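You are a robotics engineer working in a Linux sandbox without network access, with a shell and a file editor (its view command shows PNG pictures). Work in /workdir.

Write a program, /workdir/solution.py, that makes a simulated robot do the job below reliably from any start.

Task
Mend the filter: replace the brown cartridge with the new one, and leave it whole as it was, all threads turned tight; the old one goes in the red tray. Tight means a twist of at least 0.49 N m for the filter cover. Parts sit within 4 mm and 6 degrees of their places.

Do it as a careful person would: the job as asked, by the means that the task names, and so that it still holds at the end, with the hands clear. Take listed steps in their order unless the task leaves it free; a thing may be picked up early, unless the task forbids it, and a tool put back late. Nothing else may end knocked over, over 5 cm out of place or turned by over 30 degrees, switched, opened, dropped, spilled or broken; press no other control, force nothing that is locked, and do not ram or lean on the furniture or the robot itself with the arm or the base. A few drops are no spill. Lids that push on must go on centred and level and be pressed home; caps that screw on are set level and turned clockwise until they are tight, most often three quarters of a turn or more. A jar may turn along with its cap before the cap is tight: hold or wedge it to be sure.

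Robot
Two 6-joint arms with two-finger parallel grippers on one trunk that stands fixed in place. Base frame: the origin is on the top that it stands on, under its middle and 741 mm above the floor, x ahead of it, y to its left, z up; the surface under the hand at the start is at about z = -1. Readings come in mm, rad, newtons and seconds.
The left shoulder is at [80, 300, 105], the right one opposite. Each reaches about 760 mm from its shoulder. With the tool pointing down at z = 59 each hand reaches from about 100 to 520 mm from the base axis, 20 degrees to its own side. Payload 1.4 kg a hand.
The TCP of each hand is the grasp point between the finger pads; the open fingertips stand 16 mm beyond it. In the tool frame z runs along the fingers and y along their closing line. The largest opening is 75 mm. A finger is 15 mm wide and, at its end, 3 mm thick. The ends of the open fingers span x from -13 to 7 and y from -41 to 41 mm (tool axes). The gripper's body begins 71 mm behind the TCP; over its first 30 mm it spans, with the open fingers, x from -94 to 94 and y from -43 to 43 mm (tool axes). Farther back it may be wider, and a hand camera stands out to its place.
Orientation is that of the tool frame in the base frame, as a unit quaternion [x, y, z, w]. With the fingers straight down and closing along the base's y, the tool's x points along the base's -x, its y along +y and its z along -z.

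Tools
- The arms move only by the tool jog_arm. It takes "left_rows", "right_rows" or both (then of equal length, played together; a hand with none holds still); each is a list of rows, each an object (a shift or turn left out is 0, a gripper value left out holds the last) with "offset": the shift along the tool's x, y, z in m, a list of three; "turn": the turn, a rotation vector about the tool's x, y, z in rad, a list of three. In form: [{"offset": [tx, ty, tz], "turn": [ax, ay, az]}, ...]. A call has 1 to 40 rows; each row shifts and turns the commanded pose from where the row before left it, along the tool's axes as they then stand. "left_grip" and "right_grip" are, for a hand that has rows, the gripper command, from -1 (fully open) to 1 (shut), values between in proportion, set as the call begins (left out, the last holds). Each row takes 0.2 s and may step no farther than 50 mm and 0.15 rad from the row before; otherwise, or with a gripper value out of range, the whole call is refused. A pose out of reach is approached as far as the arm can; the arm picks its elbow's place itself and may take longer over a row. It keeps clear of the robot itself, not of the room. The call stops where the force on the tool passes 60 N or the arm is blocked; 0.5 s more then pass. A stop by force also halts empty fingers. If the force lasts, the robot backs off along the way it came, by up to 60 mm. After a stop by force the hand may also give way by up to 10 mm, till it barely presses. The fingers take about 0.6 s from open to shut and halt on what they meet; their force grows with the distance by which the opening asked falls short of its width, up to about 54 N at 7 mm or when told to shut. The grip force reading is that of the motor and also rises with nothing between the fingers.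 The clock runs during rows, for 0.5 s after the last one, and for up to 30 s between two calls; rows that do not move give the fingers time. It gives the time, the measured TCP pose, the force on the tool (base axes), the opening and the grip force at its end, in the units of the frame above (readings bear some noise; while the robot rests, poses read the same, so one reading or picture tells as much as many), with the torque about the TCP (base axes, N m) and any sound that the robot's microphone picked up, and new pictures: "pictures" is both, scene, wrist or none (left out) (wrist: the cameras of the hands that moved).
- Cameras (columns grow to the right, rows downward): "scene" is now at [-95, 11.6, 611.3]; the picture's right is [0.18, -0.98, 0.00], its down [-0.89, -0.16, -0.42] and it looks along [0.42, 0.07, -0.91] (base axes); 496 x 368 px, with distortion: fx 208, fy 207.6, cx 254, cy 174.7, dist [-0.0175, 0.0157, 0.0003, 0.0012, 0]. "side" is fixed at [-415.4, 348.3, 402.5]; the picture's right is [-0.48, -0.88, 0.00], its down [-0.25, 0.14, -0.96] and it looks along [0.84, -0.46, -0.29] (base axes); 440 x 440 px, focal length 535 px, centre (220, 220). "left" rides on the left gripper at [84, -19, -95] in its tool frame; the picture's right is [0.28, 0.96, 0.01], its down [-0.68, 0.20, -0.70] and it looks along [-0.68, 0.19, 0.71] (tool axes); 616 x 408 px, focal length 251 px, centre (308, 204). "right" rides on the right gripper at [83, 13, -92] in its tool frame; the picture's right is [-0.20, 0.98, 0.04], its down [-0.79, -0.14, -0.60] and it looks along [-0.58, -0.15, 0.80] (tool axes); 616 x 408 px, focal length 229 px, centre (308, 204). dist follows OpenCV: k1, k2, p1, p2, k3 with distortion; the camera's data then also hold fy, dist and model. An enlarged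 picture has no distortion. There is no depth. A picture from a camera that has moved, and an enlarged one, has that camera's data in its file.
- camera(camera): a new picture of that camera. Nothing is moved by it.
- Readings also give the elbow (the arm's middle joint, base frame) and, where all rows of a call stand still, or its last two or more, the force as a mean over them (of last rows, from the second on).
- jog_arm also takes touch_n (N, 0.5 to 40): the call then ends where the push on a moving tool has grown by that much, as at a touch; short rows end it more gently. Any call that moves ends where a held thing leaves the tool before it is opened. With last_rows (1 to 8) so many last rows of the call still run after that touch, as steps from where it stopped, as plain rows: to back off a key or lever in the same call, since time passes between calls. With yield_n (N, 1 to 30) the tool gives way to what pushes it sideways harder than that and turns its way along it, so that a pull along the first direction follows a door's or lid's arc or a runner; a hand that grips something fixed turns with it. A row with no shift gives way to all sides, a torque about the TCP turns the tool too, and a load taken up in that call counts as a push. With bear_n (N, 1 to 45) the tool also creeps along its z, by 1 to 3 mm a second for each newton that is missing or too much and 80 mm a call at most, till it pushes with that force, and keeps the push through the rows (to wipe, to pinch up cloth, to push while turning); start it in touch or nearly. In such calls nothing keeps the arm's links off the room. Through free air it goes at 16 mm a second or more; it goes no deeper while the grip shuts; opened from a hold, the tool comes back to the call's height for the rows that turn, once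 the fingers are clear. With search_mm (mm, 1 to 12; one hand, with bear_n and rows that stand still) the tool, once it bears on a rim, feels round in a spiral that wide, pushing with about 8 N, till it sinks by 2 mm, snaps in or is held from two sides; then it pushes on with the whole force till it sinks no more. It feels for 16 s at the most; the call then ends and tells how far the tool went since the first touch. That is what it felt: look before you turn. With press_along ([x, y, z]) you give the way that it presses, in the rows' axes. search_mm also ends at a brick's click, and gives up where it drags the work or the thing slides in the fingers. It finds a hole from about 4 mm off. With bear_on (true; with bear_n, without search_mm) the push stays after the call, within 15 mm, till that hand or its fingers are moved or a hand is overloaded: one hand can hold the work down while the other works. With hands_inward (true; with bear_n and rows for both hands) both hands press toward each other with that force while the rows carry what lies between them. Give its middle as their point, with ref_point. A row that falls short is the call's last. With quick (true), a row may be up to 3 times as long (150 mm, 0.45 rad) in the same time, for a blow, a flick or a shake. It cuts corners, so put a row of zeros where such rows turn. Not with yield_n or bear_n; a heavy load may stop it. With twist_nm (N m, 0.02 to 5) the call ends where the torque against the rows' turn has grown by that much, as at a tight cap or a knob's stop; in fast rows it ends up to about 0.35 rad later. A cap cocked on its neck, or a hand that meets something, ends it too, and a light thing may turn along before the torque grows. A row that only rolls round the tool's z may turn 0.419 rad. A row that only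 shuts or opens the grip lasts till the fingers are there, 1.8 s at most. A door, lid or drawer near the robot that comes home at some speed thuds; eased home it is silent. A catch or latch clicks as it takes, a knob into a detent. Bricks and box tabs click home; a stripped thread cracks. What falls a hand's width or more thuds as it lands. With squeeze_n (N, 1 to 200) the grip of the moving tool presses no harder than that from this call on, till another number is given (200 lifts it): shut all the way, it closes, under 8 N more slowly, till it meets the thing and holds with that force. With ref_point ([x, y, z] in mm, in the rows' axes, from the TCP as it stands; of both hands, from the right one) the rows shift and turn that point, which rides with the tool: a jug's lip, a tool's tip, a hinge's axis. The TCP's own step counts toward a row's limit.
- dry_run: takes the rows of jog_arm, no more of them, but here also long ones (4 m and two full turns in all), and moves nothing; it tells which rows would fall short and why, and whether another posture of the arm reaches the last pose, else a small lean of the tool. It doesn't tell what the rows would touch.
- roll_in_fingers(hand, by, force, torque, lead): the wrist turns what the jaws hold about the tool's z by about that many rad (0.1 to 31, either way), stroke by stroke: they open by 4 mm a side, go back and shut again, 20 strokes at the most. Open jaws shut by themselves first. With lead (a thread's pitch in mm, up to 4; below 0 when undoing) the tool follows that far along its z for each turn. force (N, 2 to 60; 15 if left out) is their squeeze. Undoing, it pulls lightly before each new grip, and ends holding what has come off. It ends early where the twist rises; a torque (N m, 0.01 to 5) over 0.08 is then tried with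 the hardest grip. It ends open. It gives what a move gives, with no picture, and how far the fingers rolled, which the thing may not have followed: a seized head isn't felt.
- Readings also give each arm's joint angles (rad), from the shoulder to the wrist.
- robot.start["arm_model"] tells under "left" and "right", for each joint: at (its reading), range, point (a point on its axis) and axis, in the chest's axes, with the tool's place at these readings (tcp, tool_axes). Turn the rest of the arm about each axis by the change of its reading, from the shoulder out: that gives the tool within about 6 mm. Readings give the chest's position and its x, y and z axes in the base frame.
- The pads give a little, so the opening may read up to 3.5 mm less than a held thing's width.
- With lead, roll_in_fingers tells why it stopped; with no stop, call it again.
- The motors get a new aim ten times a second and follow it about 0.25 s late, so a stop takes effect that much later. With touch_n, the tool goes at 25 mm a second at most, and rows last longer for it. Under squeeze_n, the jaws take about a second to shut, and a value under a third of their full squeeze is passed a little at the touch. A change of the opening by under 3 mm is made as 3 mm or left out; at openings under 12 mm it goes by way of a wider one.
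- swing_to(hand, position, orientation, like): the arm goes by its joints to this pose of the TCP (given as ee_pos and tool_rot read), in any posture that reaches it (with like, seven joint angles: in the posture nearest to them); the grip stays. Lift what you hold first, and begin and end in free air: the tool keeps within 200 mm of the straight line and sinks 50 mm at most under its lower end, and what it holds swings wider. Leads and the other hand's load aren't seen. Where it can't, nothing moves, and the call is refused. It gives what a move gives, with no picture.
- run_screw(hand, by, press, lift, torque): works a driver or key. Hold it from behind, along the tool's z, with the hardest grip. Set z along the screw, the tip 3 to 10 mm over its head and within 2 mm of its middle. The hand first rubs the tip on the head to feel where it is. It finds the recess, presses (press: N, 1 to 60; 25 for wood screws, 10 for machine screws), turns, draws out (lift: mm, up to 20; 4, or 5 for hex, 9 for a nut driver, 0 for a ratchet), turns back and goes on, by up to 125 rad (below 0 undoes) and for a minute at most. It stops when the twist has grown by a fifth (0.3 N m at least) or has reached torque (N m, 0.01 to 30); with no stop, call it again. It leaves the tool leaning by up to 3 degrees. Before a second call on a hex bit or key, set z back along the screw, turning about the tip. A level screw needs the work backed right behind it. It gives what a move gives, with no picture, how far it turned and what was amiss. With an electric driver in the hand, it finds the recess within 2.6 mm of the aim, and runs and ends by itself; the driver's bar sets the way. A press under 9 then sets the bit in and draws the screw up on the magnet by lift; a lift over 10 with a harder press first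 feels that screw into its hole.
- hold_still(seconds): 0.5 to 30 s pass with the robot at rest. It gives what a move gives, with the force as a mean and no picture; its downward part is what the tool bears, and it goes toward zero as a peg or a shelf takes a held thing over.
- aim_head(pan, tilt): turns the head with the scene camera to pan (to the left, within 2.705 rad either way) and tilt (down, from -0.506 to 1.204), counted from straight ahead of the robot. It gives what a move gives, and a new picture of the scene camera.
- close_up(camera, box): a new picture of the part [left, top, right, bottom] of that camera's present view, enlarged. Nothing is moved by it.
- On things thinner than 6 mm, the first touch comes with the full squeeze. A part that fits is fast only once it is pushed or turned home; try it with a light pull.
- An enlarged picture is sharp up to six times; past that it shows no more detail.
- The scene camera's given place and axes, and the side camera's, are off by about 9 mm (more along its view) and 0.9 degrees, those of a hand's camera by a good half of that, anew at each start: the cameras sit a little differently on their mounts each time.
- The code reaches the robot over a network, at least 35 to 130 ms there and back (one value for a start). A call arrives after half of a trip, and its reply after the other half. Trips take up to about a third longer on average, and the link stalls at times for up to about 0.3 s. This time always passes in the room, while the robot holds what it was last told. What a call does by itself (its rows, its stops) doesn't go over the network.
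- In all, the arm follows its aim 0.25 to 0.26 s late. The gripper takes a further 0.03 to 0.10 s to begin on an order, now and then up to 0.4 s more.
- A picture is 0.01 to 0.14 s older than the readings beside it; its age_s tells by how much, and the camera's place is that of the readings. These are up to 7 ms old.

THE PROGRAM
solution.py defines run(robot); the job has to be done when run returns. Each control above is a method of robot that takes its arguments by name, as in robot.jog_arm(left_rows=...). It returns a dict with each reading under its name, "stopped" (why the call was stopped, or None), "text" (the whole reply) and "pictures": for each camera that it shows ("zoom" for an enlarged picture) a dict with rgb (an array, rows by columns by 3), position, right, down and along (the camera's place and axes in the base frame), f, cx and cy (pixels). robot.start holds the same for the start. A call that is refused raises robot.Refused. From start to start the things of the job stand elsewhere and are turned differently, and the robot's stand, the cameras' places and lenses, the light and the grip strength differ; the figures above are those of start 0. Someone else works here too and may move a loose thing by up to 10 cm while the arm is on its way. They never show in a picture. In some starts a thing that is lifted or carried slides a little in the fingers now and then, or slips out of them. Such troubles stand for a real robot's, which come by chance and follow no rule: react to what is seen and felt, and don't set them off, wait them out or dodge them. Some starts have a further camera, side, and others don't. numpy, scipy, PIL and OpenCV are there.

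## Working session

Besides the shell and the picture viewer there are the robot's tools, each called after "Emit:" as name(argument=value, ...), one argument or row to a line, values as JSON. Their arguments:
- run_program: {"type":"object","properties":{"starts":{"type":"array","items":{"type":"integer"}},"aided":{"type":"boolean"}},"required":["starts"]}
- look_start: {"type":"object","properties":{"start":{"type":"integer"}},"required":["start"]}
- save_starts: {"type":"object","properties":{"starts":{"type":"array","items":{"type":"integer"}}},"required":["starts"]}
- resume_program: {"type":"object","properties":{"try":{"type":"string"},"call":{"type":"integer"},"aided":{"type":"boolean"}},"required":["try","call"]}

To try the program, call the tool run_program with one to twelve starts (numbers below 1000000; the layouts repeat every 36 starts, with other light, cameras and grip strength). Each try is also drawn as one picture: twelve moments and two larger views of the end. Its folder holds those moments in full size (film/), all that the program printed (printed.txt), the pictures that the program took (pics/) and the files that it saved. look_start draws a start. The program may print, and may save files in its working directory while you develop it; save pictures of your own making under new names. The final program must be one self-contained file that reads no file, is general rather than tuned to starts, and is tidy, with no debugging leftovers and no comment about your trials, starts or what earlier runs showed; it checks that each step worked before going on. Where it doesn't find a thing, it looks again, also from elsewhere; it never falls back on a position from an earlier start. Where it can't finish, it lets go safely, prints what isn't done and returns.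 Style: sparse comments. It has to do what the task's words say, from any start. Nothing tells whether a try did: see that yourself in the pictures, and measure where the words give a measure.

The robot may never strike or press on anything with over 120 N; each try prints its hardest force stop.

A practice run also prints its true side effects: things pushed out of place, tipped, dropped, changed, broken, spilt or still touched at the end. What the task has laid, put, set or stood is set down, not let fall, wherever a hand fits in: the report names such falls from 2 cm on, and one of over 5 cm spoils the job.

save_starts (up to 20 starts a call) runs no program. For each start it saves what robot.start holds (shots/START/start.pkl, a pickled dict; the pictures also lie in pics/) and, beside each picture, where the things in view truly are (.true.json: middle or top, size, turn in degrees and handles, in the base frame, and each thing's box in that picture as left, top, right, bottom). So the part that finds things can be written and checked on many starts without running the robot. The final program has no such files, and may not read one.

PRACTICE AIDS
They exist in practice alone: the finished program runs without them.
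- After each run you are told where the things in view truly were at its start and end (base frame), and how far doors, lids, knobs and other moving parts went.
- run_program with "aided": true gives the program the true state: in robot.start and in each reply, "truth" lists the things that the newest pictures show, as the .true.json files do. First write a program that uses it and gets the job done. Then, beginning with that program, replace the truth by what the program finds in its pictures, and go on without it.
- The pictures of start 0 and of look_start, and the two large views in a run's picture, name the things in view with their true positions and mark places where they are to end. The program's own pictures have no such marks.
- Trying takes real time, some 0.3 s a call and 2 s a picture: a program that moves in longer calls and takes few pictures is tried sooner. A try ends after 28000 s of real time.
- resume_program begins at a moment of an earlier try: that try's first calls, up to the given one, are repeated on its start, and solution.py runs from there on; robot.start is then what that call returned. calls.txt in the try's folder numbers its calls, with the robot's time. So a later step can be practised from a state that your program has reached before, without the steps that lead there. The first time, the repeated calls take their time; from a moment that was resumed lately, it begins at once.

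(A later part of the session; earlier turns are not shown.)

```bash
cd /workdir && cat src/f_world.py src/c_parts.py
```

```text
# ---------------------------------------------------------------- where things are, and ways between them

class World:
    def __init__(self, robot):
        self.link, self.survey = Link(robot), Survey(robot.start)
        self.arms = [Arm(hand, self.link, self.survey) for hand in ("left", "right")]
        self.base, self.cover, self.plug, self.tray, self.leaflet = Base(), Cover(), Plug(), Tray(), Leaflet()
        self.old, self.new = Cartridge("old cartridge", "brown"), Cartridge("new cartridge", "white", bore=(0, 3))
        self.things = [self.base, self.cover, self.plug, self.old, self.new, self.tray, self.leaflet, Mast()]
        self.greys = {name: View(name, robot.start["pictures"][name]).grey for name in ("left", "right", "scene")}
        self.overview, self.threaded = None, True
        self.variety, self.dice = 0.0, np.random.default_rng(0)

    @property
    def table(self):
        return self.survey.state[2]

    def other(self, arm):
        return self.arms[1 - self.arms.index(arm)]

    def holder(self, part):
        return next((arm for arm in self.arms if arm.load is part), None)

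    def standing(self):
        return [thing for thing in self.things if thing.pose is not None and not self.holder(thing)]

    def stack(self, point):
        """The things that stand under or round a point."""
        return [thing for thing in self.standing() if norm((thing.centre - point)[:2]) < min(thing.radius, 60)]

    def solids_but(self, *things):
        return [(thing.solids, thing.pose) for thing in self.things if not thing.lost and thing not in (*things, self.tray)]

    # -------- pictures

    def view(self, name, picture):
        view = View(name, picture, self.greys[name])
        view.play = next((arm.play for arm in self.arms if arm.hand == name), view.play)
        view.pose = self.survey.camera(view, self.survey.state)
        for arm in self.arms:
            if arm.load:
                arm.load.pose = arm.pose @ arm.grip
            if arm.hand == name:
                view.fingers = [(finger_solids(arm.width) + PALM, view.pose.inverse() @ arm.pose)]
            else:
                view.mask(np.vstack(arm.balls(arm.joints)))
        return view

    def photo(self, name):
        view = self.view(name, self.link.call("camera", camera=name)["pictures"][name])
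        if name == "scene":
            self.overview = view
        return view

    def turn_head(self, pan):
        self.overview = self.view("scene", self.link.call("aim_head", pan=pan, tilt=0.95)["pictures"]["scene"])

    def close_up(self, centre, radius):
        wide = self.overview
        wide.pose = self.survey.camera(wide, self.survey.state)
        half = wide.size / 2 * np.clip(2 * radius * wide.scale(centre) / wide.size[1], 1 / 6, 1)
        uv = np.clip(wide.project(centre), half, wide.size - half)
        return self.view("scene", self.link.call("close_up", camera="scene", box=np.r_[uv - half, uv + half].tolist())["pictures"]["zoom"])

    def match(self, thing, view, guess, doubt, pivot=None, least=0.6):
        fit = Fit([view], thing.solids, guess, doubt, thing.middle if pivot is None else pivot, self.solids_but(thing))
        return fit if fit.quality > least and fit.length > min(1.5 * thing.extent, 300) else None

    # -------- calibration

    def learn(self, view, place, fit, pivot, play=np.zeros(6)):
        seen = self.survey.update(view, place, fit, pivot, play)
        base = self.survey.base(self.survey.state)
        shift = base.p - self.base.pose.p
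        for thing in self.standing():
            if thing.solids:
                thing.pose = thing.pose.shifted(shift)
        self.base.pose = base
        return seen

    def register(self, view):
        """Corrects the view and its arm by the filter's base, and by the cover while that is on its thread."""
        survey, base, cover = self.survey, self.base, self.cover
        fit = self.match(base, view, base.pose, survey.doubt(view, survey.base, base.middle))
        if fit:
            self.learn(view, survey.base, fit, base.middle)
        if self.threaded:
            seat = base.pose.inverse() @ cover.pose

            def place(state):
                return survey.base(state) @ seat

            fit = self.match(cover, view, cover.pose, survey.doubt(view, place, cover.middle) + [0, 1, 0, 0.1])
            if fit:
                seen = self.learn(view, place, fit, cover.middle, [0.3, 0.3, 2, 0.002, 0.002, 0.2])
                cover.pose = Pose([*base.pose.p[:2], seen.p[2]], about(UP, seen.yaw))
        return fit is not None

    def register_whole(self, view):
        parts, pivot = (self.base, self.cover, self.plug, self.old), 90 * UP
        solids = self.base.solids + raised(COLLAR + CAP, self.cover.pose.p[2] - self.table) + raised(self.old.solids, CARTRIDGE_SEAT)
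        doubt, others = self.survey.doubt(view, self.survey.base, pivot), self.solids_but(*parts)
        for tilt in ([0, 0, 0], [1, 0, 0], [-1, 0, 0], [0, 1, 0], [0, -1, 0]):
            guess = self.base.pose.turned(1.5 * doubt[2] * np.array(tilt), self.base.pose(pivot))
            fit = Fit([view], solids, guess, doubt, pivot, others)
            if fit.quality > 0.62 and fit.length > 400:
                self.learn(view, self.survey.base, fit, pivot, [1.5, 1.5, 1.5, 0.01, 0.01, 0.02])
                return True
        return False

    def register_fingers(self, arm, view):
        view.fingers = []
        fit = Fit([view], finger_solids(arm.width), arm.pose, [5, 5, 0.008, 0.006], np.zeros(3), [(PALM, arm.pose)])
        if fit.quality > 0.7:
            self.survey.update(view, lambda state: self.survey.tool(view, state), fit, np.zeros(3))
        view.fingers = [(finger_solids(arm.width) + PALM, view.pose.inverse() @ arm.pose)]

    def find_filter(self):
        shape = SOCKET + raised(COLLAR + CAP, COVER_SHUT) + raised(self.old.solids, CARTRIDGE_SEAT)
        for guess in itertools.islice(candidates(self.photo("scene"), shape, [Pose()]), 3):
            view = self.close_up(guess(90 * UP), 130)
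            fit = Fit([view], shape, guess, [10, 10, 0.015, 0], 90 * UP)
            if fit.quality > 0.45:
                self.survey.state[Survey.BASE] = [*fit.pose.p[:2], 0, best_spin([view], PLATE, fit.pose, [(shape, fit.pose)]).yaw]
                self.base.pose = self.survey.base(self.survey.state)
                self.old.pose = self.base.pose.raised(CARTRIDGE_SEAT)
                self.plug.pose = self.old.pose.raised(PLUG_SEAT)
                handle = best_spin([view], CAP + HANDLE, fit.pose.raised(COVER_SHUT))
                self.cover.pose = Pose(self.base.pose(COVER_SHUT * UP), about(UP, handle.yaw))
                self.base.lost = self.old.lost = self.plug.lost = self.cover.lost = False
                if self.register_whole(view):
                    self.register(view)
                return True
        return False

    # -------- loose things

    def behind_leaflet(self, point, view):
        if self.leaflet.lost:
            return False
        board = self.leaflet.pose
        return self.leaflet.solids[0].hits(board.inverse()(point[None]), unit(view.pose.p - point[None]) @ board.R, 0, 2000)[0]

    def hidden(self, thing):
        view = self.overview
        whole, rest = (Outline(view, thing.solids, thing.pose, others, 4.0) for others in ((), self.solids_but(thing)))
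        return len(rest.points) == 0 or view.shows(rest.points).sum() < 0.6 * len(whole.points)

    def find(self, thing, camera="scene", hints=()):
        """Looks for a thing where it was, where it may well be, and then all over the table."""
        view = self.photo(camera)
        if thing.pose is not None and (self.confirm(thing, thing.pose, view) or not thing.lost and self.hidden(thing)):
            return True
        thing.lost = True
        if any(self.confirm(thing, hint, view) for hint in hints):
            return True
        for rests in (thing.upright, thing.fallen):
            guesses = candidates(view, thing.solids, [rest.raised(self.table) for rest in rests])
            guesses = (guess for guess in guesses if not self.behind_leaflet(guess(thing.middle), view))
            if any(self.confirm(thing, guess, view) for guess in itertools.islice(guesses, 4)):
                return True
        return False

    def confirm(self, thing, guess, view):
        if view.name == "scene":
            view = self.close_up(guess(thing.middle), thing.extent + 30)
        doubt = [5, 1, 0.01, 0.08] if guess.tilt < 0.2 else [5, 2, 0.12, 0.15]
        if thing is self.cover:
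            guess = best_spin([view], thing.solids, Fit([view], COLLAR + CAP, guess, doubt, thing.middle).pose)
        fit = self.match(thing, view, guess, doubt)
        if fit:
            thing.pose, thing.lost = fit.pose, False
        return fit is not None

    def viewpoint(self, arm, target, height, swing=0.0, room=20):
        """A posture from which the hand's camera sees a column of that height, if there is one."""
        turn, lean, back, z = grid(np.arange(-60, 61, 15) * DEG, np.arange(15, 56, 10) * DEG, range(70, 220, 35), range(150, 290, 30)).T
        azimuth = arm.heading(target) + turn
        tools = Pose(target - back[:, None] * about(UP, azimuth)[..., 0], aim(azimuth, lean)).raised(z)
        seen = (tools @ arm.lens).inverse()(target + rings((70, 0), (50, height))[::2])
        cut = np.maximum(np.abs(seen[..., :2]) / np.maximum(seen[..., 2:], 1) - [1.0, 0.66], 0).sum(axis=(1, 2))
        q = arm.chain.inverse(tools)
        cost = self.strain(arm, q, room=room) + 100 * cut + 25 * np.abs(turn - swing) + norm(seen).mean(axis=1) / 10
        return q[cost.argmin()] if np.isfinite(cost.min()) else None

    def free_spots(self, arm, part):
        """Bare places on the table for a part, best first."""
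        view = self.overview
        spots = grid(range(110, 460, 20), range(-400, 401, 20), [self.table])
        patch = spots[:, None] + rings((part.radius + 15, 0), (part.radius / 2, 0))
        light, tint = (View.sample(view.maps[name], view.project(patch)) for name in ("light", "tint"))
        doubt = 3 * (~view.shows(patch)).mean(axis=1) + 3 * tint.mean(axis=1) + 2 * np.maximum(np.ptp(light, axis=1) - 0.3, 0)
        column = spots[:, None] + np.outer([0, 1, 2], part.middle)
        room = np.min([thing.gap(column).min(axis=1) for thing in self.standing() if thing is not part], axis=0) - part.radius
        lanes = [thing.pose.p - 130 * unit((thing.pose.p - start) * [1, 1, 0]) for thing in (self.base, self.new, self.tray)
                 for start in (view.pose.p, *(one.foot for one in self.arms)) if norm((thing.pose.p - start)[:2]) < 520]
        lane = norm((spots[:, None] - lanes)[..., :2]).min(axis=1) - part.radius
        feet = np.min([norm((spots - one.foot)[:, :2]) for one in self.arms], axis=0)
        cost = (doubt + np.maximum(70 - room, 0) / 40 + np.maximum(70 - lane, 0) * part.middle[2] / 5000
                + ((norm((spots - arm.foot)[:, :2]) - 290) / 130) ** 2 + norm(spots - self.base.pose.p) / 600)
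        usable = (room > 20) & (feet > 120 + part.radius)
        return spots[usable][np.argsort(cost[usable])]

    # -------- planning

    def gaps(self, arm, q, width=None, ignore=(), loaded=False):
        """For each posture, the distances to the table, the robot and each thing."""
        base, upper, fore, wrist, hand = arm.balls(q, width)
        if loaded:
            hand = np.concatenate([hand, carried(arm.chain.forward(q) @ arm.grip, np.pad(arm.load.corners, ((0, 0), (0, 1))))], axis=-2)
        balls, other = np.concatenate([upper, fore, wrist, hand], axis=-2), self.other(arm)
        own = np.concatenate([base, upper], axis=-2)[..., None, :]
        gaps = [(balls[..., 2] - balls[..., 3]).min(axis=-1) - self.table,
                between(balls, np.vstack(other.balls(other.joints))) - 15,
                (norm(hand[..., None, :, :3] - own[..., :3]) - hand[..., None, :, 3] - own[..., 3]).min(axis=(-1, -2))]
        gaps += [(thing.gap(balls[..., :3]) - balls[..., 3]).min(axis=-1) for thing in self.standing() if thing not in ignore]
        return np.stack(gaps, axis=-1)

    @staticmethod
    def crowding(gaps):
        return np.sum((np.maximum(45 - gaps, 0) / 12) ** 3, axis=-1)

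    def strain(self, arm, q, width=None, ignore=(), room=4):
        """How awkward these postures are: infinite where the arm cannot go, and shuffled a little after a mishap."""
        slack = arm.slack(q)
        cost, able = np.full(slack.shape, np.inf), slack > 0
        if able.any():
            gaps = self.gaps(arm, q[able], width, ignore)
            cramp = (np.maximum(0.2 - slack[able], 0) / 0.07) ** 3 + 3 * q[able][:, 5] ** 2
            cost[able] = np.where(gaps.min(axis=-1) > room, self.crowding(gaps) + cramp, np.inf)
        return cost + self.variety * self.dice.random(cost.shape)

    def route(self, arm, goal):
        """Joint waypoints to a posture: the cheapest way through postures above and beside the direct one."""
        chain, start, loaded = arm.chain, arm.joints, arm.load is not None
        share, out, up = grid(np.linspace(0, 1, 5), [-130, -60, 0, 70], [0, 40, 90, 150, 210]).T
        direct = chain.forward(start + np.outer(share, goal - start))
        nodes = chain.inverse(direct.shifted(out[:, None] * about(UP, arm.heading(direct.p))[..., 0]).raised(up))
        nodes = np.clip(nodes, chain.low + 0.12, chain.high - 0.12)
        nodes = np.vstack([start, goal, nodes[arm.slack(nodes) > 0]])
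        gaps = self.gaps(arm, nodes, loaded=loaded)
        least = np.minimum(gaps[:2].min(axis=0), 10) - 3
        nodes = nodes[np.all(gaps > least, axis=1)]
        cost = norm((nodes[:, None] - nodes) * arm.LEVERS) + 30
        checked = np.eye(len(nodes), dtype=bool)
        while True:
            total, before = dijkstra(np.where(checked, cost, cost * (1 + checked.sum() / 300)), indices=1, return_predecessors=True)
            if not np.isfinite(total[0]):
                raise Trouble(f"the {arm.hand} arm finds no free way")
            way = [0]
            while way[-1] != 1:
                way.append(before[way[-1]])
            fresh = [(a, b) for a, b in itertools.pairwise(way) if not checked[a, b]]
            if not fresh:
                return nodes[way[1:]]
            for a, b in fresh:
                q = np.linspace(nodes[a], nodes[b], int(cost[a, b] / 18) + 2)
                gaps = self.gaps(arm, q, loaded=loaded)
                passable = np.all(gaps > least) and arm.slack(q).min() > min(arm.slack(start), 0) - 0.01
                cost[a, b] = cost[b, a] = cost[a, b] * (1 + self.crowding(gaps).mean()) if passable else np.inf
                checked[a, b] = checked[b, a] = True

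    def travel(self, arm, goal):
        if norm((goal - arm.joints) * arm.LEVERS) > 10:
            arm.follow(self.route(arm, goal), 28 if arm.load else 42)


# ---------------------------------------------------------------- the things

CARTRIDGE_SEAT = 20.0
PLUG_SEAT = 115.0
COVER_SHUT, COVER_LOOSE = 30.5, 40.5
TRAY_FLOOR = 4.0
PITCH = 4.0


def box(x, y, low, high):
    return grid([-x, x], [-y, y], [low, high])


def rings(*profile):
    circle = about(UP, np.arange(12) * 30 * DEG)[..., 0]
    return np.vstack([1.03 * r * circle + z * UP for r, z in profile])


def rounded_square(half, radius, z):
    quarter, arc = (grid(range(4), np.linspace(0, 1, 4)) * np.pi / 2).T
    return (np.sqrt(2) * (half - radius) * about(UP, quarter + np.pi / 4) + radius * about(UP, quarter + arc))[..., 0] + z * UP


def raised(solids, height):
    return [solid.raised(height) for solid in solids]


def spins(stop, step):
    return Pose(R=about(UP, np.arange(0, stop, step) * DEG))


def tipped(height, tilt, stop, step):
    return list(spins(stop, step) @ Pose(height * UP, about([0, 1, 0], tilt * DEG)))


def holds(tip_height, leans):
    """Tool poses in a part's frame with the lowest corners of the fingers at that height, close to its axis."""
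    lean = np.array(leans) * DEG
    corner = aim(0.0, lean) @ [6, 0, 16]
    return Pose(tip_height * UP - corner * [0.8, 0, 1], aim(0.0, lean))


def finger_solids(width):
    levels = [(-5.5, 6.1, 2.8, 16), (-27.5, 7, 7.15, -11.7), (-45, 8, 16.3, -36)]
    solids = []
    for side in (-1, 1):
        cuts = [[(x, side * (width / 2 + y), z) for x, y in ((a, 0), (b, 0), (b, t), (a, t / 2))] for a, b, t, z in levels]
        solids += [Hull(cuts[0] + cuts[1], "dark"), Hull(cuts[1] + cuts[2], "dark")]
    return solids


PALM = [Hull(grid([-60, 9], [-70, 70], [-75, -34]), "none")]
PLATE = [Hull(box(79, 61, 1, 5), "dark", 1)]
SOCKET = [Lathe([(0, 6), (56, 6), (56, 24), (52.3, 30), (42.6, 30), (42.6, 41.8), (41.2, 44.4), (34.4, 44.4), (34.4, 20), (0, 20)], "blue")]
COLLAR = [Lathe([(44.6, 0), (49.4, 0), (49.4, 18.5), (43, 30), (36.1, 30), (44.6, 20)], "blue")]
CAP = [Lathe([(0, 135), (41, 135), (41, 137), (38, 140), (0, 140)], "blue"), Lathe([(0, 133), (39, 133), (39, 135), (0, 135)], "none")]
HANDLE = [Hull(box(26.75, 5, 142, 158.8), "blue", 3)]


class Thing:
    """Something on the table. Its frame lies in the middle of its foot."""

    fallen = ()

    def __init__(self, name, solids, corners, upright=(Pose(),)):
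        self.name, self.solids, self.corners, self.upright = name, solids, corners, list(upright)
        self.planes = np.unique(ConvexHull(corners).equations.round(4), axis=0)
        self.middle = corners[:, 2].max() / 2 * UP
        self.radius, self.extent = norm(corners[:, :2]).max(), norm(corners - self.middle).max()
        self.pose = self.origin = None
        self.lost = True

    @property
    def centre(self):
        return self.pose(self.middle)

    @property
    def top(self):
        return self.pose(self.corners)[:, 2].max()

    def gap(self, points):
        normals = self.pose.R @ self.planes[:, :3].T
        return ((points - self.pose.p) @ normals + self.planes[:, 3]).max(axis=-1)


class Cartridge(Thing):
    fallen = tipped(27.5, 90, 180, 12)
    holds, best_lean, squeeze, weight = holds(88, [25, 35, 45, 55, 65, 75]), 45 * DEG, 45, 0.7
    sides = [(end @ spin, 55.0) for end in (Pose(), Pose(125 * UP, np.diag([1, -1, -1]))) for spin in spins(360, 15)]

    def __init__(self, name, paint, bore=()):
        tube = Lathe([(14, 0), (27.5, 0), (27.5, 125), (14, 125)], paint, bore)
        super().__init__(name, [tube], rings(*((27.5, z) for z in np.linspace(0, 125, 4))))


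class Plug(Thing):
    fallen = tipped(3.8, 25, 360, 60) + tipped(27.4, 146, 360, 45) + tipped(27, 180, 1, 1)
    holds, best_lean, squeeze, weight = holds(16.5, [25, 35, 45]), 35 * DEG, 30, 0.1
    sides = [(spin, 18.0) for spin in spins(360, 15)]

    def __init__(self):
        profile = [(0, 0), (9, 0), (13, 10), (30, 10), (30, 13), (9, 13), (9, 27), (0, 27)]
        super().__init__("guide plug", [Lathe(profile, "yellow")], rings((9, 0), (30, 11.5), (9, 27)))


class Cover(Thing):
    fallen = tipped(50, 94, 360, 10)
    holds, best_lean, squeeze, weight = holds(144, [40, 45, 50, 55, 60, 65]), 52 * DEG, 200, 2.0
    sides = list(zip(spins(360, 90), [16.0, 59.5] * 2))

    def __init__(self):
        super().__init__("cover", COLLAR + CAP + HANDLE, rings((49, 0), (49, 20), (44, 60), (42, 100), (41, 138), (30, 162)))


class Base(Thing):
    def __init__(self):
        super().__init__("filter", PLATE + SOCKET, np.vstack([box(80, 62, 0, 6), box(80, 6, 0, 22), rings((55, 28), (42, 44))]))


class Tray(Thing):
    def __init__(self):
        shell = Hull(np.vstack([rounded_square(73, 16, 3), rounded_square(79, 19, 35)]), "red", 1.5)
        super().__init__("red tray", [shell], box(80, 80, 0, 35), spins(90, 10))


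class Leaflet(Thing):
    def __init__(self):
        face = np.vstack([grid([-92, -89], [-211, 211], [0]), grid([52, 55], [-211, 211], [267])])
        stand = np.vstack([face, box(96, 211, 0, 3), grid([75], [-211, 211], [267])])
        super().__init__("leaflet", [Hull(face, "white")], stand, Pose(R=about(UP, np.arange(-45, 46, 5) * DEG)))


class Mast(Thing):
    def __init__(self):
        super().__init__("mast", [], np.vstack([rings((56, 0), (55, 100)), rings((37, 560)) - [160, 0, 0]]))
        self.pose = Pose()
```

```bash
cd /workdir && sed -n 1,300p src/g_job.py
```

```text
# ---------------------------------------------------------------- the job

def backed(tool):
    return tool.shifted(25 * UP - 45 * tool.axis)


def opening(width):
    return min(width + 32, Arm.OPEN)


class Place:
    """Where a part goes: at a height on its host, or on the bare table. It comes in from entry mm above."""

    def __init__(self, host, height, entry, push=0):
        self.host, self.height, self.entry, self.push = host, height, entry, push

    @property
    def point(self):
        return self.host.pose(self.height * UP)


class Job:
    FIRST_TURN = -35 * DEG
    TIGHT_NM = 1.2

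    def __init__(self, robot):
        world = self.world = World(robot)
        self.aside = Place(None, 0, 20)
        self.homes = {world.old: Place(world.tray, TRAY_FLOOR, 45), world.new: Place(world.base, CARTRIDGE_SEAT, 36, push=3),
                      world.plug: Place(world.new, PLUG_SEAT, 20, push=7), world.cover: Place(world.base, COVER_LOOSE, 130, push=4)}
        self.surveyed = self.reviewed = self.tight = self.cocked = False

    def park(self, *arms):
        for arm in arms or self.world.arms:
            self.world.travel(arm, arm.rest)

    def in_filter(self, part):
        return not part.lost and norm((part.centre - self.world.base.pose.p)[:2]) < 45

    def at_home(self, part):
        if part.lost or self.world.holder(part):
            return False
        miss = part.centre - self.homes[part].point - part.middle
        if part is self.world.old:
            return norm(miss[:2]) < 55 and miss[2] < 10
        return norm(miss[:2]) < 9 and abs(miss[2]) < 7 and np.sin(part.pose.tilt) < 0.2

    # -------- looking

    def look_round(self, found):
        if found():
            return True
        for pan in (-0.45, 0.45):
            self.world.turn_head(pan)
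            if seen := found():
                break
        self.world.turn_head(0.0)
        return seen

    def locate(self, thing):
        """Looks with the head, then with each free hand's camera from above the table."""
        world = self.world
        hints = [Pose(self.homes[thing].point)] if self.surveyed and thing in self.homes else []
        if self.look_round(lambda: world.find(thing, hints=hints)):
            return True
        for arm in (arm for arm in world.arms if not arm.load):
            for turn in np.array([0, -35, -70, 35]) * DEG * np.sign(arm.foot[1]):
                posture = arm.chain.inverse(Pose(arm.foot * [1, 1, 0] + about(UP, turn) @ [300, 0, 260], aim(turn, 42 * DEG)))
                if thing.lost and np.isfinite(world.strain(arm, posture[None], room=35)[0]):
                    world.travel(arm, posture)
                    any(world.find(thing, camera, hints) for camera in (arm.hand, "scene"))
            self.park(arm)
        return not thing.lost

    def take_stock(self):
        world = self.world
        world.turn_head(0.0)
        for arm in world.arms:
            world.register_fingers(arm, world.photo(arm.hand))
            if arm.pose.p[2] < 160:
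                arm.move(Pose(arm.pose.p + 38 * UP, aim(0.0, 15 * DEG)))
        if world.base.lost and not self.look_round(world.find_filter):
            raise Trouble("the filter is nowhere to be seen")
        for thing in (world.leaflet, world.tray, world.new):
            world.find(thing)
        self.park()
        for thing in (world.leaflet, world.tray, world.new):
            thing.pose = None
            if not self.locate(thing) and thing is not world.leaflet:
                raise Trouble(f"the {thing.name} is nowhere to be seen")
        for arm in world.arms:
            self.calibrate(arm)
        world.register(world.close_up(world.base.pose(90 * UP), 120))
        self.surveyed = self.reviewed = True

    def calibrate(self, arm):
        world, good = self.world, 0
        arm.resync()
        for swing in np.array([0, 30, -30]) * DEG:
            postures = (world.viewpoint(arm, world.base.pose.p, 195, swing, room) for room in ((20,) if good else (40, 32, 24)))
            posture = next((posture for posture in postures if posture is not None), None)
            if posture is not None:
                world.travel(arm, posture)
                view = world.photo(arm.hand)
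                world.register_fingers(arm, view)
                good += world.register_whole(view) and world.register(view)
        self.park(arm)
        if not good:
            raise Trouble(f"the {arm.hand} hand's camera does not make out the filter")

    def review(self):
        """Finds every loose thing again, with the arms out of the way."""
        world = self.world
        self.park()
        for thing in (world.leaflet, world.tray, world.cover, world.old, world.new, world.plug):
            if not world.holder(thing) and not self.in_filter(thing) and thing.pose is not None:
                if not self.locate(thing) and thing not in (world.leaflet, world.old):
                    raise Trouble(f"the {thing.name} is nowhere to be seen")
        world.photo("scene")
        self.reviewed = True

    def sight(self, arm, thing):
        """Measures a standing thing with the hand's camera."""
        world = self.world
        view = world.photo(arm.hand)
        seen = world.register(view)
        if not (thing is world.cover and world.threaded):
            seen = world.match(thing, view, thing.pose, [6, 3, 0.04, 0.1])
            if not seen and thing is world.tray:
                seen = world.match(thing, world.close_up(thing.centre, 150), thing.pose, [6, 1, 0.01, 0.1])
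            thing.pose, thing.lost = seen.pose if seen else thing.pose, not seen
        if not seen:
            raise Trouble(f"the {thing.name} is not where it was")

    # -------- taking hold

    def goal_points(self, arm, part, place):
        return place.point[None] if place.host else self.world.free_spots(arm, part)[:48:4]

    def best_goal(self, arm, part, grip, place, points):
        """The cost and the pose of the part for the easiest way to set it on one of these points."""
        world, best = self.world, (np.inf, None)
        for rank, point in enumerate(points):
            if best[0] < 6 * rank:
                break
            goals = spins(360, 15).shifted(point)
            tools = ends = goals @ grip.inverse()
            if place is self.homes[world.cover]:
                ends = tools.turned(self.FIRST_TURN * UP, point)
            stages = tools, backed(ends), tools.raised(place.entry + 12)
            cost = sum(world.strain(arm, arm.chain.inverse(poses), Arm.OPEN, world.stack(point) + [part]) for poses in stages)
            best = min(best, (cost.min() + 6 * rank, goals[cost.argmin()]), key=lambda option: option[0])
        return best

    def best_hold(self, part, place, lift):
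        world, options = self.world, []
        sides = Pose([side.p for side, _ in part.sides], [side.R for side, _ in part.sides])
        widths = np.array([width for _, width in part.sides])
        for arm in world.arms:
            points = self.goal_points(arm, part, place)
            for hold in part.holds:
                tools = part.pose @ sides @ hold
                cost = sum(world.strain(arm, arm.chain.inverse(poses), opening(widths.max()), world.stack(part.centre))
                           for poses in (tools, backed(tools), tools.raised(lift))) + 4 * (widths - widths.min())
                k = cost.argmin()
                if np.isfinite(cost[k]):
                    there = self.best_goal(arm, part, hold.inverse(), place, points)[0]
                    odd = ((np.pi - hold.tilt - part.best_lean) / (5 * DEG)) ** 2
                    options.append((cost[k] + there + odd + 40 * arm.faults, arm, sides[k] @ hold, widths[k]))
        options = [option for option in options if np.isfinite(option[0])]
        return min(options, key=lambda option: option[0])[1:] if options else None

    def grasp(self, arm, part, hold, width):
        world = self.world
        self.park(world.other(arm))
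        if abs(arm.width - opening(width)) > 4:
            arm.fingers(opening(width))
        world.travel(arm, arm.chain.inverse(backed(part.pose @ hold)))
        self.sight(arm, part)
        arm.move((part.pose @ hold).raised(15), pace=20)
        if not (part is world.cover and world.threaded):
            self.sight(arm, part)
            arm.settle((part.pose @ hold).raised(15), 2.5)
        arm.settle(part.pose @ hold, 1.6 if part is world.plug else 2.5)
        arm.fingers(0, part.squeeze)
        if abs(arm.width - width + 1) > 4:
            raise Trouble(f"the {arm.hand} hand did not get hold of the {part.name}")

    def let_go(self, arm):
        if arm.gripping:
            width = arm.width
            arm.relax()
            if arm.load:
                arm.load.pose, arm.load = arm.pose @ arm.grip, None
                arm.fingers(width + 10)
                arm.move(arm.pose.raised(3), free=False)
            arm.fingers(opening(width))
        for away in (backed(arm.pose), arm.pose.raised(35), arm.pose.shifted(-45 * arm.pose.axis)):
            if arm.reaches(away):
                arm.move(away, pace=20)
                break

    @staticmethod
    def comes_up(arm, pull=18):
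        """Pulls on the held part. If it stays, the hand goes back down."""
        start = arm.pose
        arm.move(start.raised(pull), pace=10, free=False)
        if arm.pose.p[2] > start.p[2] + pull / 4:
            return True
        arm.move(start, free=False)
        return False

    @staticmethod
    def hoist(arm, start, height):
        """Goes straight up till the hand is that far above start."""
        now = arm.pose.p[2] - start.p[2]
        for rise in np.linspace(now, height, max(int(np.ceil((height - now) / 30)), 1) + 1)[1:]:
            arm.move(start.raised(rise), pace=10)

    def peel(self, arm, cartridge):
        """Rocks the held plug out of a cartridge, and sees to it that the cartridge stays."""
        world, start = self.world, arm.pose
        for angle in np.array([12, -14, 17, -19]) * DEG:
            side = np.sign(angle) * start.R[:, 1]
            rocked = start.turned(abs(angle) * np.cross(side, UP), (start @ arm.grip)(10 * UP) - 22 * side)
            arm.move(rocked, pace=8, free=False)
            arm.move(rocked.raised(10), pace=8, free=False)
            arm.move(start.raised(22))
            views = [world.photo(arm.hand), world.close_up(cartridge.centre, 110)]
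            stayed, came = (Fit(views, cartridge.solids, cartridge.pose.raised(rise), [2, 1.5, 0.02, 0], cartridge.middle,
                                world.solids_but(cartridge)) for rise in (0, arm.pose.p[2] - start.p[2]))
            if stayed.quality > came.quality:
                return
            arm.move(start.raised(-2), pace=6, free=False)
        self.let_go(arm)
        raise Trouble("the guide plug sticks in the cartridge")

    def take(self, part, place):
        world = self.world
        below = [thing for thing in world.stack(part.centre) if thing is not part]
        lift = 25 + max([thing.top for thing in below], default=world.table + 10) - part.pose(part.corners)[:, 2].min()
        choice = self.best_hold(part, place, lift)
        if choice is None:
            place, choice = self.aside, self.best_hold(part, self.aside, lift)
        if choice is None:
            raise Trouble(f"no hand can get at the {part.name}")
        arm, hold, width = choice
        self.grasp(arm, part, hold, width)
        if hold.axis[2] > 0:
            part.pose = part.pose.turned(np.pi * part.pose.R[:, 0], part.centre)
        start, part.origin = arm.pose, part.pose
        arm.load, arm.grip = part, start.inverse() @ part.pose
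        cartridges = [thing for thing in below if isinstance(thing, Cartridge)]
        if part is world.plug and cartridges:
            self.peel(arm, cartridges[0])
        elif world.base in below and not self.comes_up(arm, 18 if part is world.cover else 45):
            world.threaded = self.cocked = part is world.cover
            self.let_go(arm)
            raise Trouble(f"the {part.name} does not come up")
        self.hoist(arm, start, lift)
        return arm, place

    # -------- setting down

    def check_grip(self, arm, view, doubt):
        part = arm.load
        pivot = arm.grip.inverse().p * UP
        for pitch in (0, 12, -12, 25, -25):
            guess = arm.pose @ arm.grip.turned([0, pitch * DEG, 0], np.zeros(3))
            fit = self.world.match(part, view, guess, doubt, pivot)
            if fit:
                part.pose, arm.grip = fit.pose, arm.pose.inverse() @ fit.pose
                break

    def check_collar(self, arm):
        world = self.world
        height = (arm.pose.p[2] - world.table) / 2
        view = world.close_up(world.base.pose(0.9 * height * UP), height + 20)
        world.register(view)
        self.check_grip(arm, view, [2, 0.7, 0.03, 0.02])

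    def line_up(self, arm, place, goal):
        """Brings the held part upright over its place, as the cameras see both. Returns the part's goal."""
        world, part, host = self.world, arm.load, place.host
        for _ in range(3):
            view = world.photo(arm.hand)
            world.register(view)
            self.check_grip(arm, view, [3, 4, 0.08, 0.02])
            if host in (world.new, world.tray):
                self.sight(arm, host)
            elif host and part is world.cover:
                self.check_collar(arm)
            if host:
                if norm(place.point - goal.p) > 25:
                    raise Trouble(f"the {host.name} has been moved")
                goal = Pose(place.point, goal.R)
            miss = part.pose.step_to(goal)
            arm.settle(goal.raised(place.entry) @ arm.grip.inverse())
            if norm(miss[:2]) < 5 and norm(miss[3:5]) < 3 * DEG:
                break
```

```bash
cd /workdir && sed -n 301,570p src/g_job.py
```

```text
        return goal

    @staticmethod
    def descend(arm, tool, entry):
        """Goes down to just above the seat. False if the part is held up on the way."""
        for height in np.linspace(entry, 12, int(np.ceil((entry - 12) / 22)) + 1)[1:]:
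            arm.move(tool.raised(height), pace=10, free=False)
            if arm.pose.p[2] > tool.p[2] + height + 7:
                return False
            arm.settle(tool.raised(height), 2.5)
        return True

    @staticmethod
    def touch_down(arm, tool, push):
        """Goes down till the part rests, and pushes on it. False if it rests too high."""
        for depth in (1.5, 4.5, 8, 12):
            arm.move(tool.raised(-depth), pace=5, free=False)
            if arm.pose.p[2] > tool.p[2] - depth + 2.5:
                break
        if push and arm.pose.p[2] < tool.p[2] + 8:
            arm.move(arm.pose, free=False, push=push)
        return arm.pose.p[2] < tool.p[2] + 6

    def engage(self, arm, goal, push):
        """Sets the cover on the neck, feeling round its middle, till the thread holds against a pull."""
        for offset in [(0, 0), (0, 0), (2, 0), (-2, 0), (0, 2), (0, -2), (4, 0), (-4, 0), (2, 3), (-2, -3), (2, -3), (-2, 3)]:
            self.check_collar(arm)
            tool = goal.shifted([*offset, 0]) @ arm.grip.inverse()
            arm.settle(tool.raised(8), 1.2)
            if self.touch_down(arm, tool, push):
                self.turn(arm, self.FIRST_TURN, pace=14, push=push, twist_nm=0.9)
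                if not self.comes_up(arm):
                    self.world.threaded, self.tight = True, False
                    return True
            arm.move(tool.raised(14))
        return False

    def put(self, arm, place):
        world, part = self.world, arm.load
        goal = self.best_goal(arm, part, arm.grip, place, self.goal_points(arm, part, place))[1]
        if goal is None:
            raise Trouble(f"the {arm.hand} hand cannot bring the {part.name} to its place")
        world.travel(arm, arm.chain.inverse(goal.raised(place.entry + 12) @ arm.grip.inverse()))
        for _ in range(3):
            goal = self.line_up(arm, place, goal)
            tool = goal @ arm.grip.inverse()
            if self.descend(arm, tool, place.entry):
                if self.engage(arm, goal, place.push) if place is self.homes[world.cover] else self.touch_down(arm, tool, place.push):
                    self.let_go(arm)
                    part.pose = Pose(goal.p, about(UP, part.pose.yaw))
                    self.sight(arm, part)
                    return
            self.hoist(arm, tool, place.entry + 10)
        raise Trouble(f"the {part.name} does not go down into its place")

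    def carry(self, part, place):
        arm = self.world.holder(part)
        if arm is None:
            arm, place = self.take(part, place)
        elif arm.faults > 1:
            place = self.aside
        self.put(arm, place)
        self.reviewed = False

    # -------- the thread

    def best_stroke(self, sense):
        """The arms take turns, each handing over halfway between their headings."""
        world, cover, options = self.world, self.world.cover, []
        axis = cover.pose.p
        for arm, hold, (side, width) in itertools.product(world.arms, cover.holds, cover.sides):
            heading = arm.heading(axis)
            handover = heading + sense * (sense * (world.other(arm).heading(axis) - heading) % np.pi) / 2
            tool = cover.pose @ side @ hold
            wanted = sense * wrap(handover - bearing(tool.axis))
            if not -10 * DEG < wanted < 150 * DEG:
                continue
            angles = np.linspace(0, max(wanted, 25 * DEG), 9)
            sweep = tool.turned(np.outer(sense * angles, UP), axis)
            cost = sum(world.strain(arm, arm.chain.inverse(poses), opening(width), world.stack(axis), 8) for poses in (sweep, backed(sweep)))
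            n = np.isfinite(np.cumsum(cost)).sum()
            if n > 2:
                odd = ((np.pi - hold.tilt - cover.best_lean) / (3 * DEG)) ** 2
                lifts = sense > 0 and arm.slack(arm.chain.inverse(sweep[:n].raised(150))).max() > 0.05
                cost = cost[:n].max() / 2 + odd + 2 * width + 40 * arm.faults - angles[n - 1] / DEG - 20 * lifts
                options.append((cost, arm, side @ hold, width, sense * angles[n - 1]))
        if not options:
            raise Trouble("no hand can turn the cover's handle")
        return min(options, key=lambda option: option[0])[1:]

    def grip_handle(self, sense):
        self.park()
        arm, hold, width, angle = self.best_stroke(sense)
        self.grasp(arm, self.world.cover, hold, width)
        return arm, angle

    def spun(self, tool, angles):
        return tool.turned(np.multiply.outer(angles, UP), self.world.base.pose.p).raised(PITCH * angles / (2 * np.pi))

    def turn(self, arm, angle, pace=30, **options):
        """Turns the gripped cover. Returns how far it went."""
        cover, before = self.world.cover, arm.pose
        arm.follow(arm.chain.inverse(self.spun(before, np.linspace(0, angle, 13)[1:])), pace, free=False, **options)
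        turned = before.step_to(arm.pose)[5]
        cover.pose = self.spun(cover.pose, turned)
        return turned

    def unscrew(self):
        """Turns the cover stroke by stroke, with a pull in each, till it comes off."""
        world, cover = self.world, self.world.cover
        lift, total = self.homes[cover].entry + 12, 0.0
        self.tight = False
        for _ in range(24):
            arm, angle = self.grip_handle(1)
            angles, limit = np.linspace(0, angle, 13)[1:], 1.2 if total > 60 * DEG else 3.0
            slack = arm.slack(arm.chain.inverse(self.spun(arm.pose, angles).raised(lift)))
            turned = 0.0
            if slack.max() > 0:
                turned = self.turn(arm, angles[np.argmax(np.minimum(slack, 0.2) - 0.05 * np.abs(angles - angle / 2))], twist_nm=limit)
                seat, cover.origin = arm.pose, cover.pose
                arm.load, arm.grip = cover, seat.inverse() @ cover.pose
                if self.comes_up(arm):
                    world.threaded = self.cocked = False
                    self.hoist(arm, seat if arm.reaches(seat.raised(lift)) else self.spun(seat, angles[slack.argmax()] - turned), lift)
                    return
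                arm.load = None
            if angle - turned > 8 * DEG:
                turned += self.turn(arm, angle - turned, twist_nm=limit)
            total += turned
            self.let_go(arm)
        raise Trouble("the cover does not come off")

    def snug(self, arm):
        """Turns on in small steps, reading the twist after each. True when it is tight, False when it runs freely."""
        cover, before, twist = self.world.cover, arm.pose, 0.0
        for k in range(1, 25):
            tool = self.spun(before, -1.5 * DEG * k)
            if twist > self.TIGHT_NM or k > 2 and twist < 0.35 or not arm.reaches(backed(tool)):
                break
            arm.move(tool, pace=8, free=False)
            twist = arm.reading("torque")[2]
        cover.pose = self.spun(cover.pose, before.step_to(arm.pose)[5])
        return twist > self.TIGHT_NM

    def screw_down(self):
        world, total = self.world, 0.0
        for _ in range(20):
            arm, angle = self.grip_handle(-1)
            start = arm.pose
            for _ in range(4):
                left = angle - start.step_to(arm.pose)[5]
                if self.tight or left > -6 * DEG:
                    break
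                short = self.turn(arm, left, pace=24, twist_nm=0.6) - left > 6 * DEG
                self.tight = (short or arm.reading("torque")[2] > 0.45) and self.snug(arm)
            total += start.step_to(arm.pose)[5]
            self.let_go(arm)
            if self.tight:
                self.sight(arm, world.cover)
                if total < -4 * np.pi or world.cover.pose.p[2] < world.table + COVER_SHUT + 3:
                    self.reviewed = False
                    return
                break
        self.tight, self.cocked = False, True
        raise Trouble("the cover does not run down its thread")

    # -------- the order of work

    def next_move(self):
        """The part that has to be moved next and its place, if there is one."""
        world = self.world
        cover, plug, old, new = world.cover, world.plug, world.old, world.new
        if self.in_filter(cover) and (self.cocked or not (self.at_home(new) and self.at_home(plug))):
            return cover, self.aside
        if self.in_filter(plug) and not self.at_home(new):
            return plug, self.aside
        due = [part for part in (old, new, plug) if not self.at_home(part) and not part.lost] + [cover] * (not world.threaded)
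        return (due[0], self.homes[due[0]]) if due else (None, None)

    def step(self):
        """Does the next thing that is due. False when nothing is left."""
        world = self.world
        if not self.surveyed:
            self.take_stock()
        if not self.reviewed:
            self.review()
        part, place = self.next_move()
        for arm in world.arms:
            if arm.load and arm.load is not part:
                part, place = arm.load, self.aside
        if part is world.cover and world.threaded:
            self.unscrew()
        elif part:
            self.carry(part, place)
        elif not self.tight:
            self.screw_down()
        else:
            return False
        return True

    def withdraw(self, arm):
        """Frees an arm after a mishap. It keeps a part that it still carries."""
        world, part = self.world, arm.load
        arm.jog([], still=3)
        if part and not arm.gripping:
            part.pose, part.lost, arm.load = part.origin, not world.threaded or part is not world.cover, None
        if arm.load and not (part is world.cover and world.threaded):
            part.pose = arm.pose @ arm.grip
            rise = max([thing.top for thing in world.stack(part.centre)], default=world.table) + 20 - part.pose.p[2]
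            if rise > 0:
                self.hoist(arm, arm.pose, rise)
        elif arm.gripping or any(thing.top > arm.pose.p[2] - 30 for thing in world.stack(arm.pose.p)):
            self.let_go(arm)
        self.park(arm)

    def give_up(self, arm):
        """Sets down what the arm holds, on a free place or else right below, and moves it clear."""
        if arm.load and arm.gripping:
            with contextlib.suppress(Trouble):
                self.withdraw(arm)
                self.put(arm, self.aside)
        with contextlib.suppress(Trouble):
            while arm.load and arm.gripping:
                height = arm.pose.p[2]
                arm.move(arm.pose.raised(-12), free=False)
                if arm.pose.p[2] > height - 5:
                    self.let_go(arm)
            self.withdraw(arm)

    def left_undone(self):
        world = self.world
        if not self.surveyed:
            return ["the filter has not been opened"]
        steps = [(self.at_home(world.old), "the old cartridge is not in the red tray"),
                 (self.at_home(world.new), "the new cartridge is not in the filter"),
                 (self.at_home(world.plug), "the guide plug is not on the new cartridge"),
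                 (self.tight, "the cover is not screwed on tight")]
        return [words for done, words in steps if not done]

    def work(self):
        world, failures = self.world, 0
        for _ in range(36):
            try:
                for arm in world.arms if failures else ():
                    self.withdraw(arm)
                if not self.step():
                    break
                failures = 0
            except Trouble as trouble:
                print(f"Mishap: {trouble}.")
                failures, self.reviewed = failures + 1, False
                if failures > 5:
                    break
            world.variety = 8.0 * failures
            for arm in world.arms:
                arm.faults = arm.faults + (norm((arm.joints - arm.rest) * arm.LEVERS) > 40) if failures else 0
        undone = self.left_undone()
        for arm in world.arms if undone else ():
            self.give_up(arm)
        print("Not done: " + "; ".join(undone) + "." if undone else "The filter is mended.")


def run(robot):
    Job(robot).work()
```

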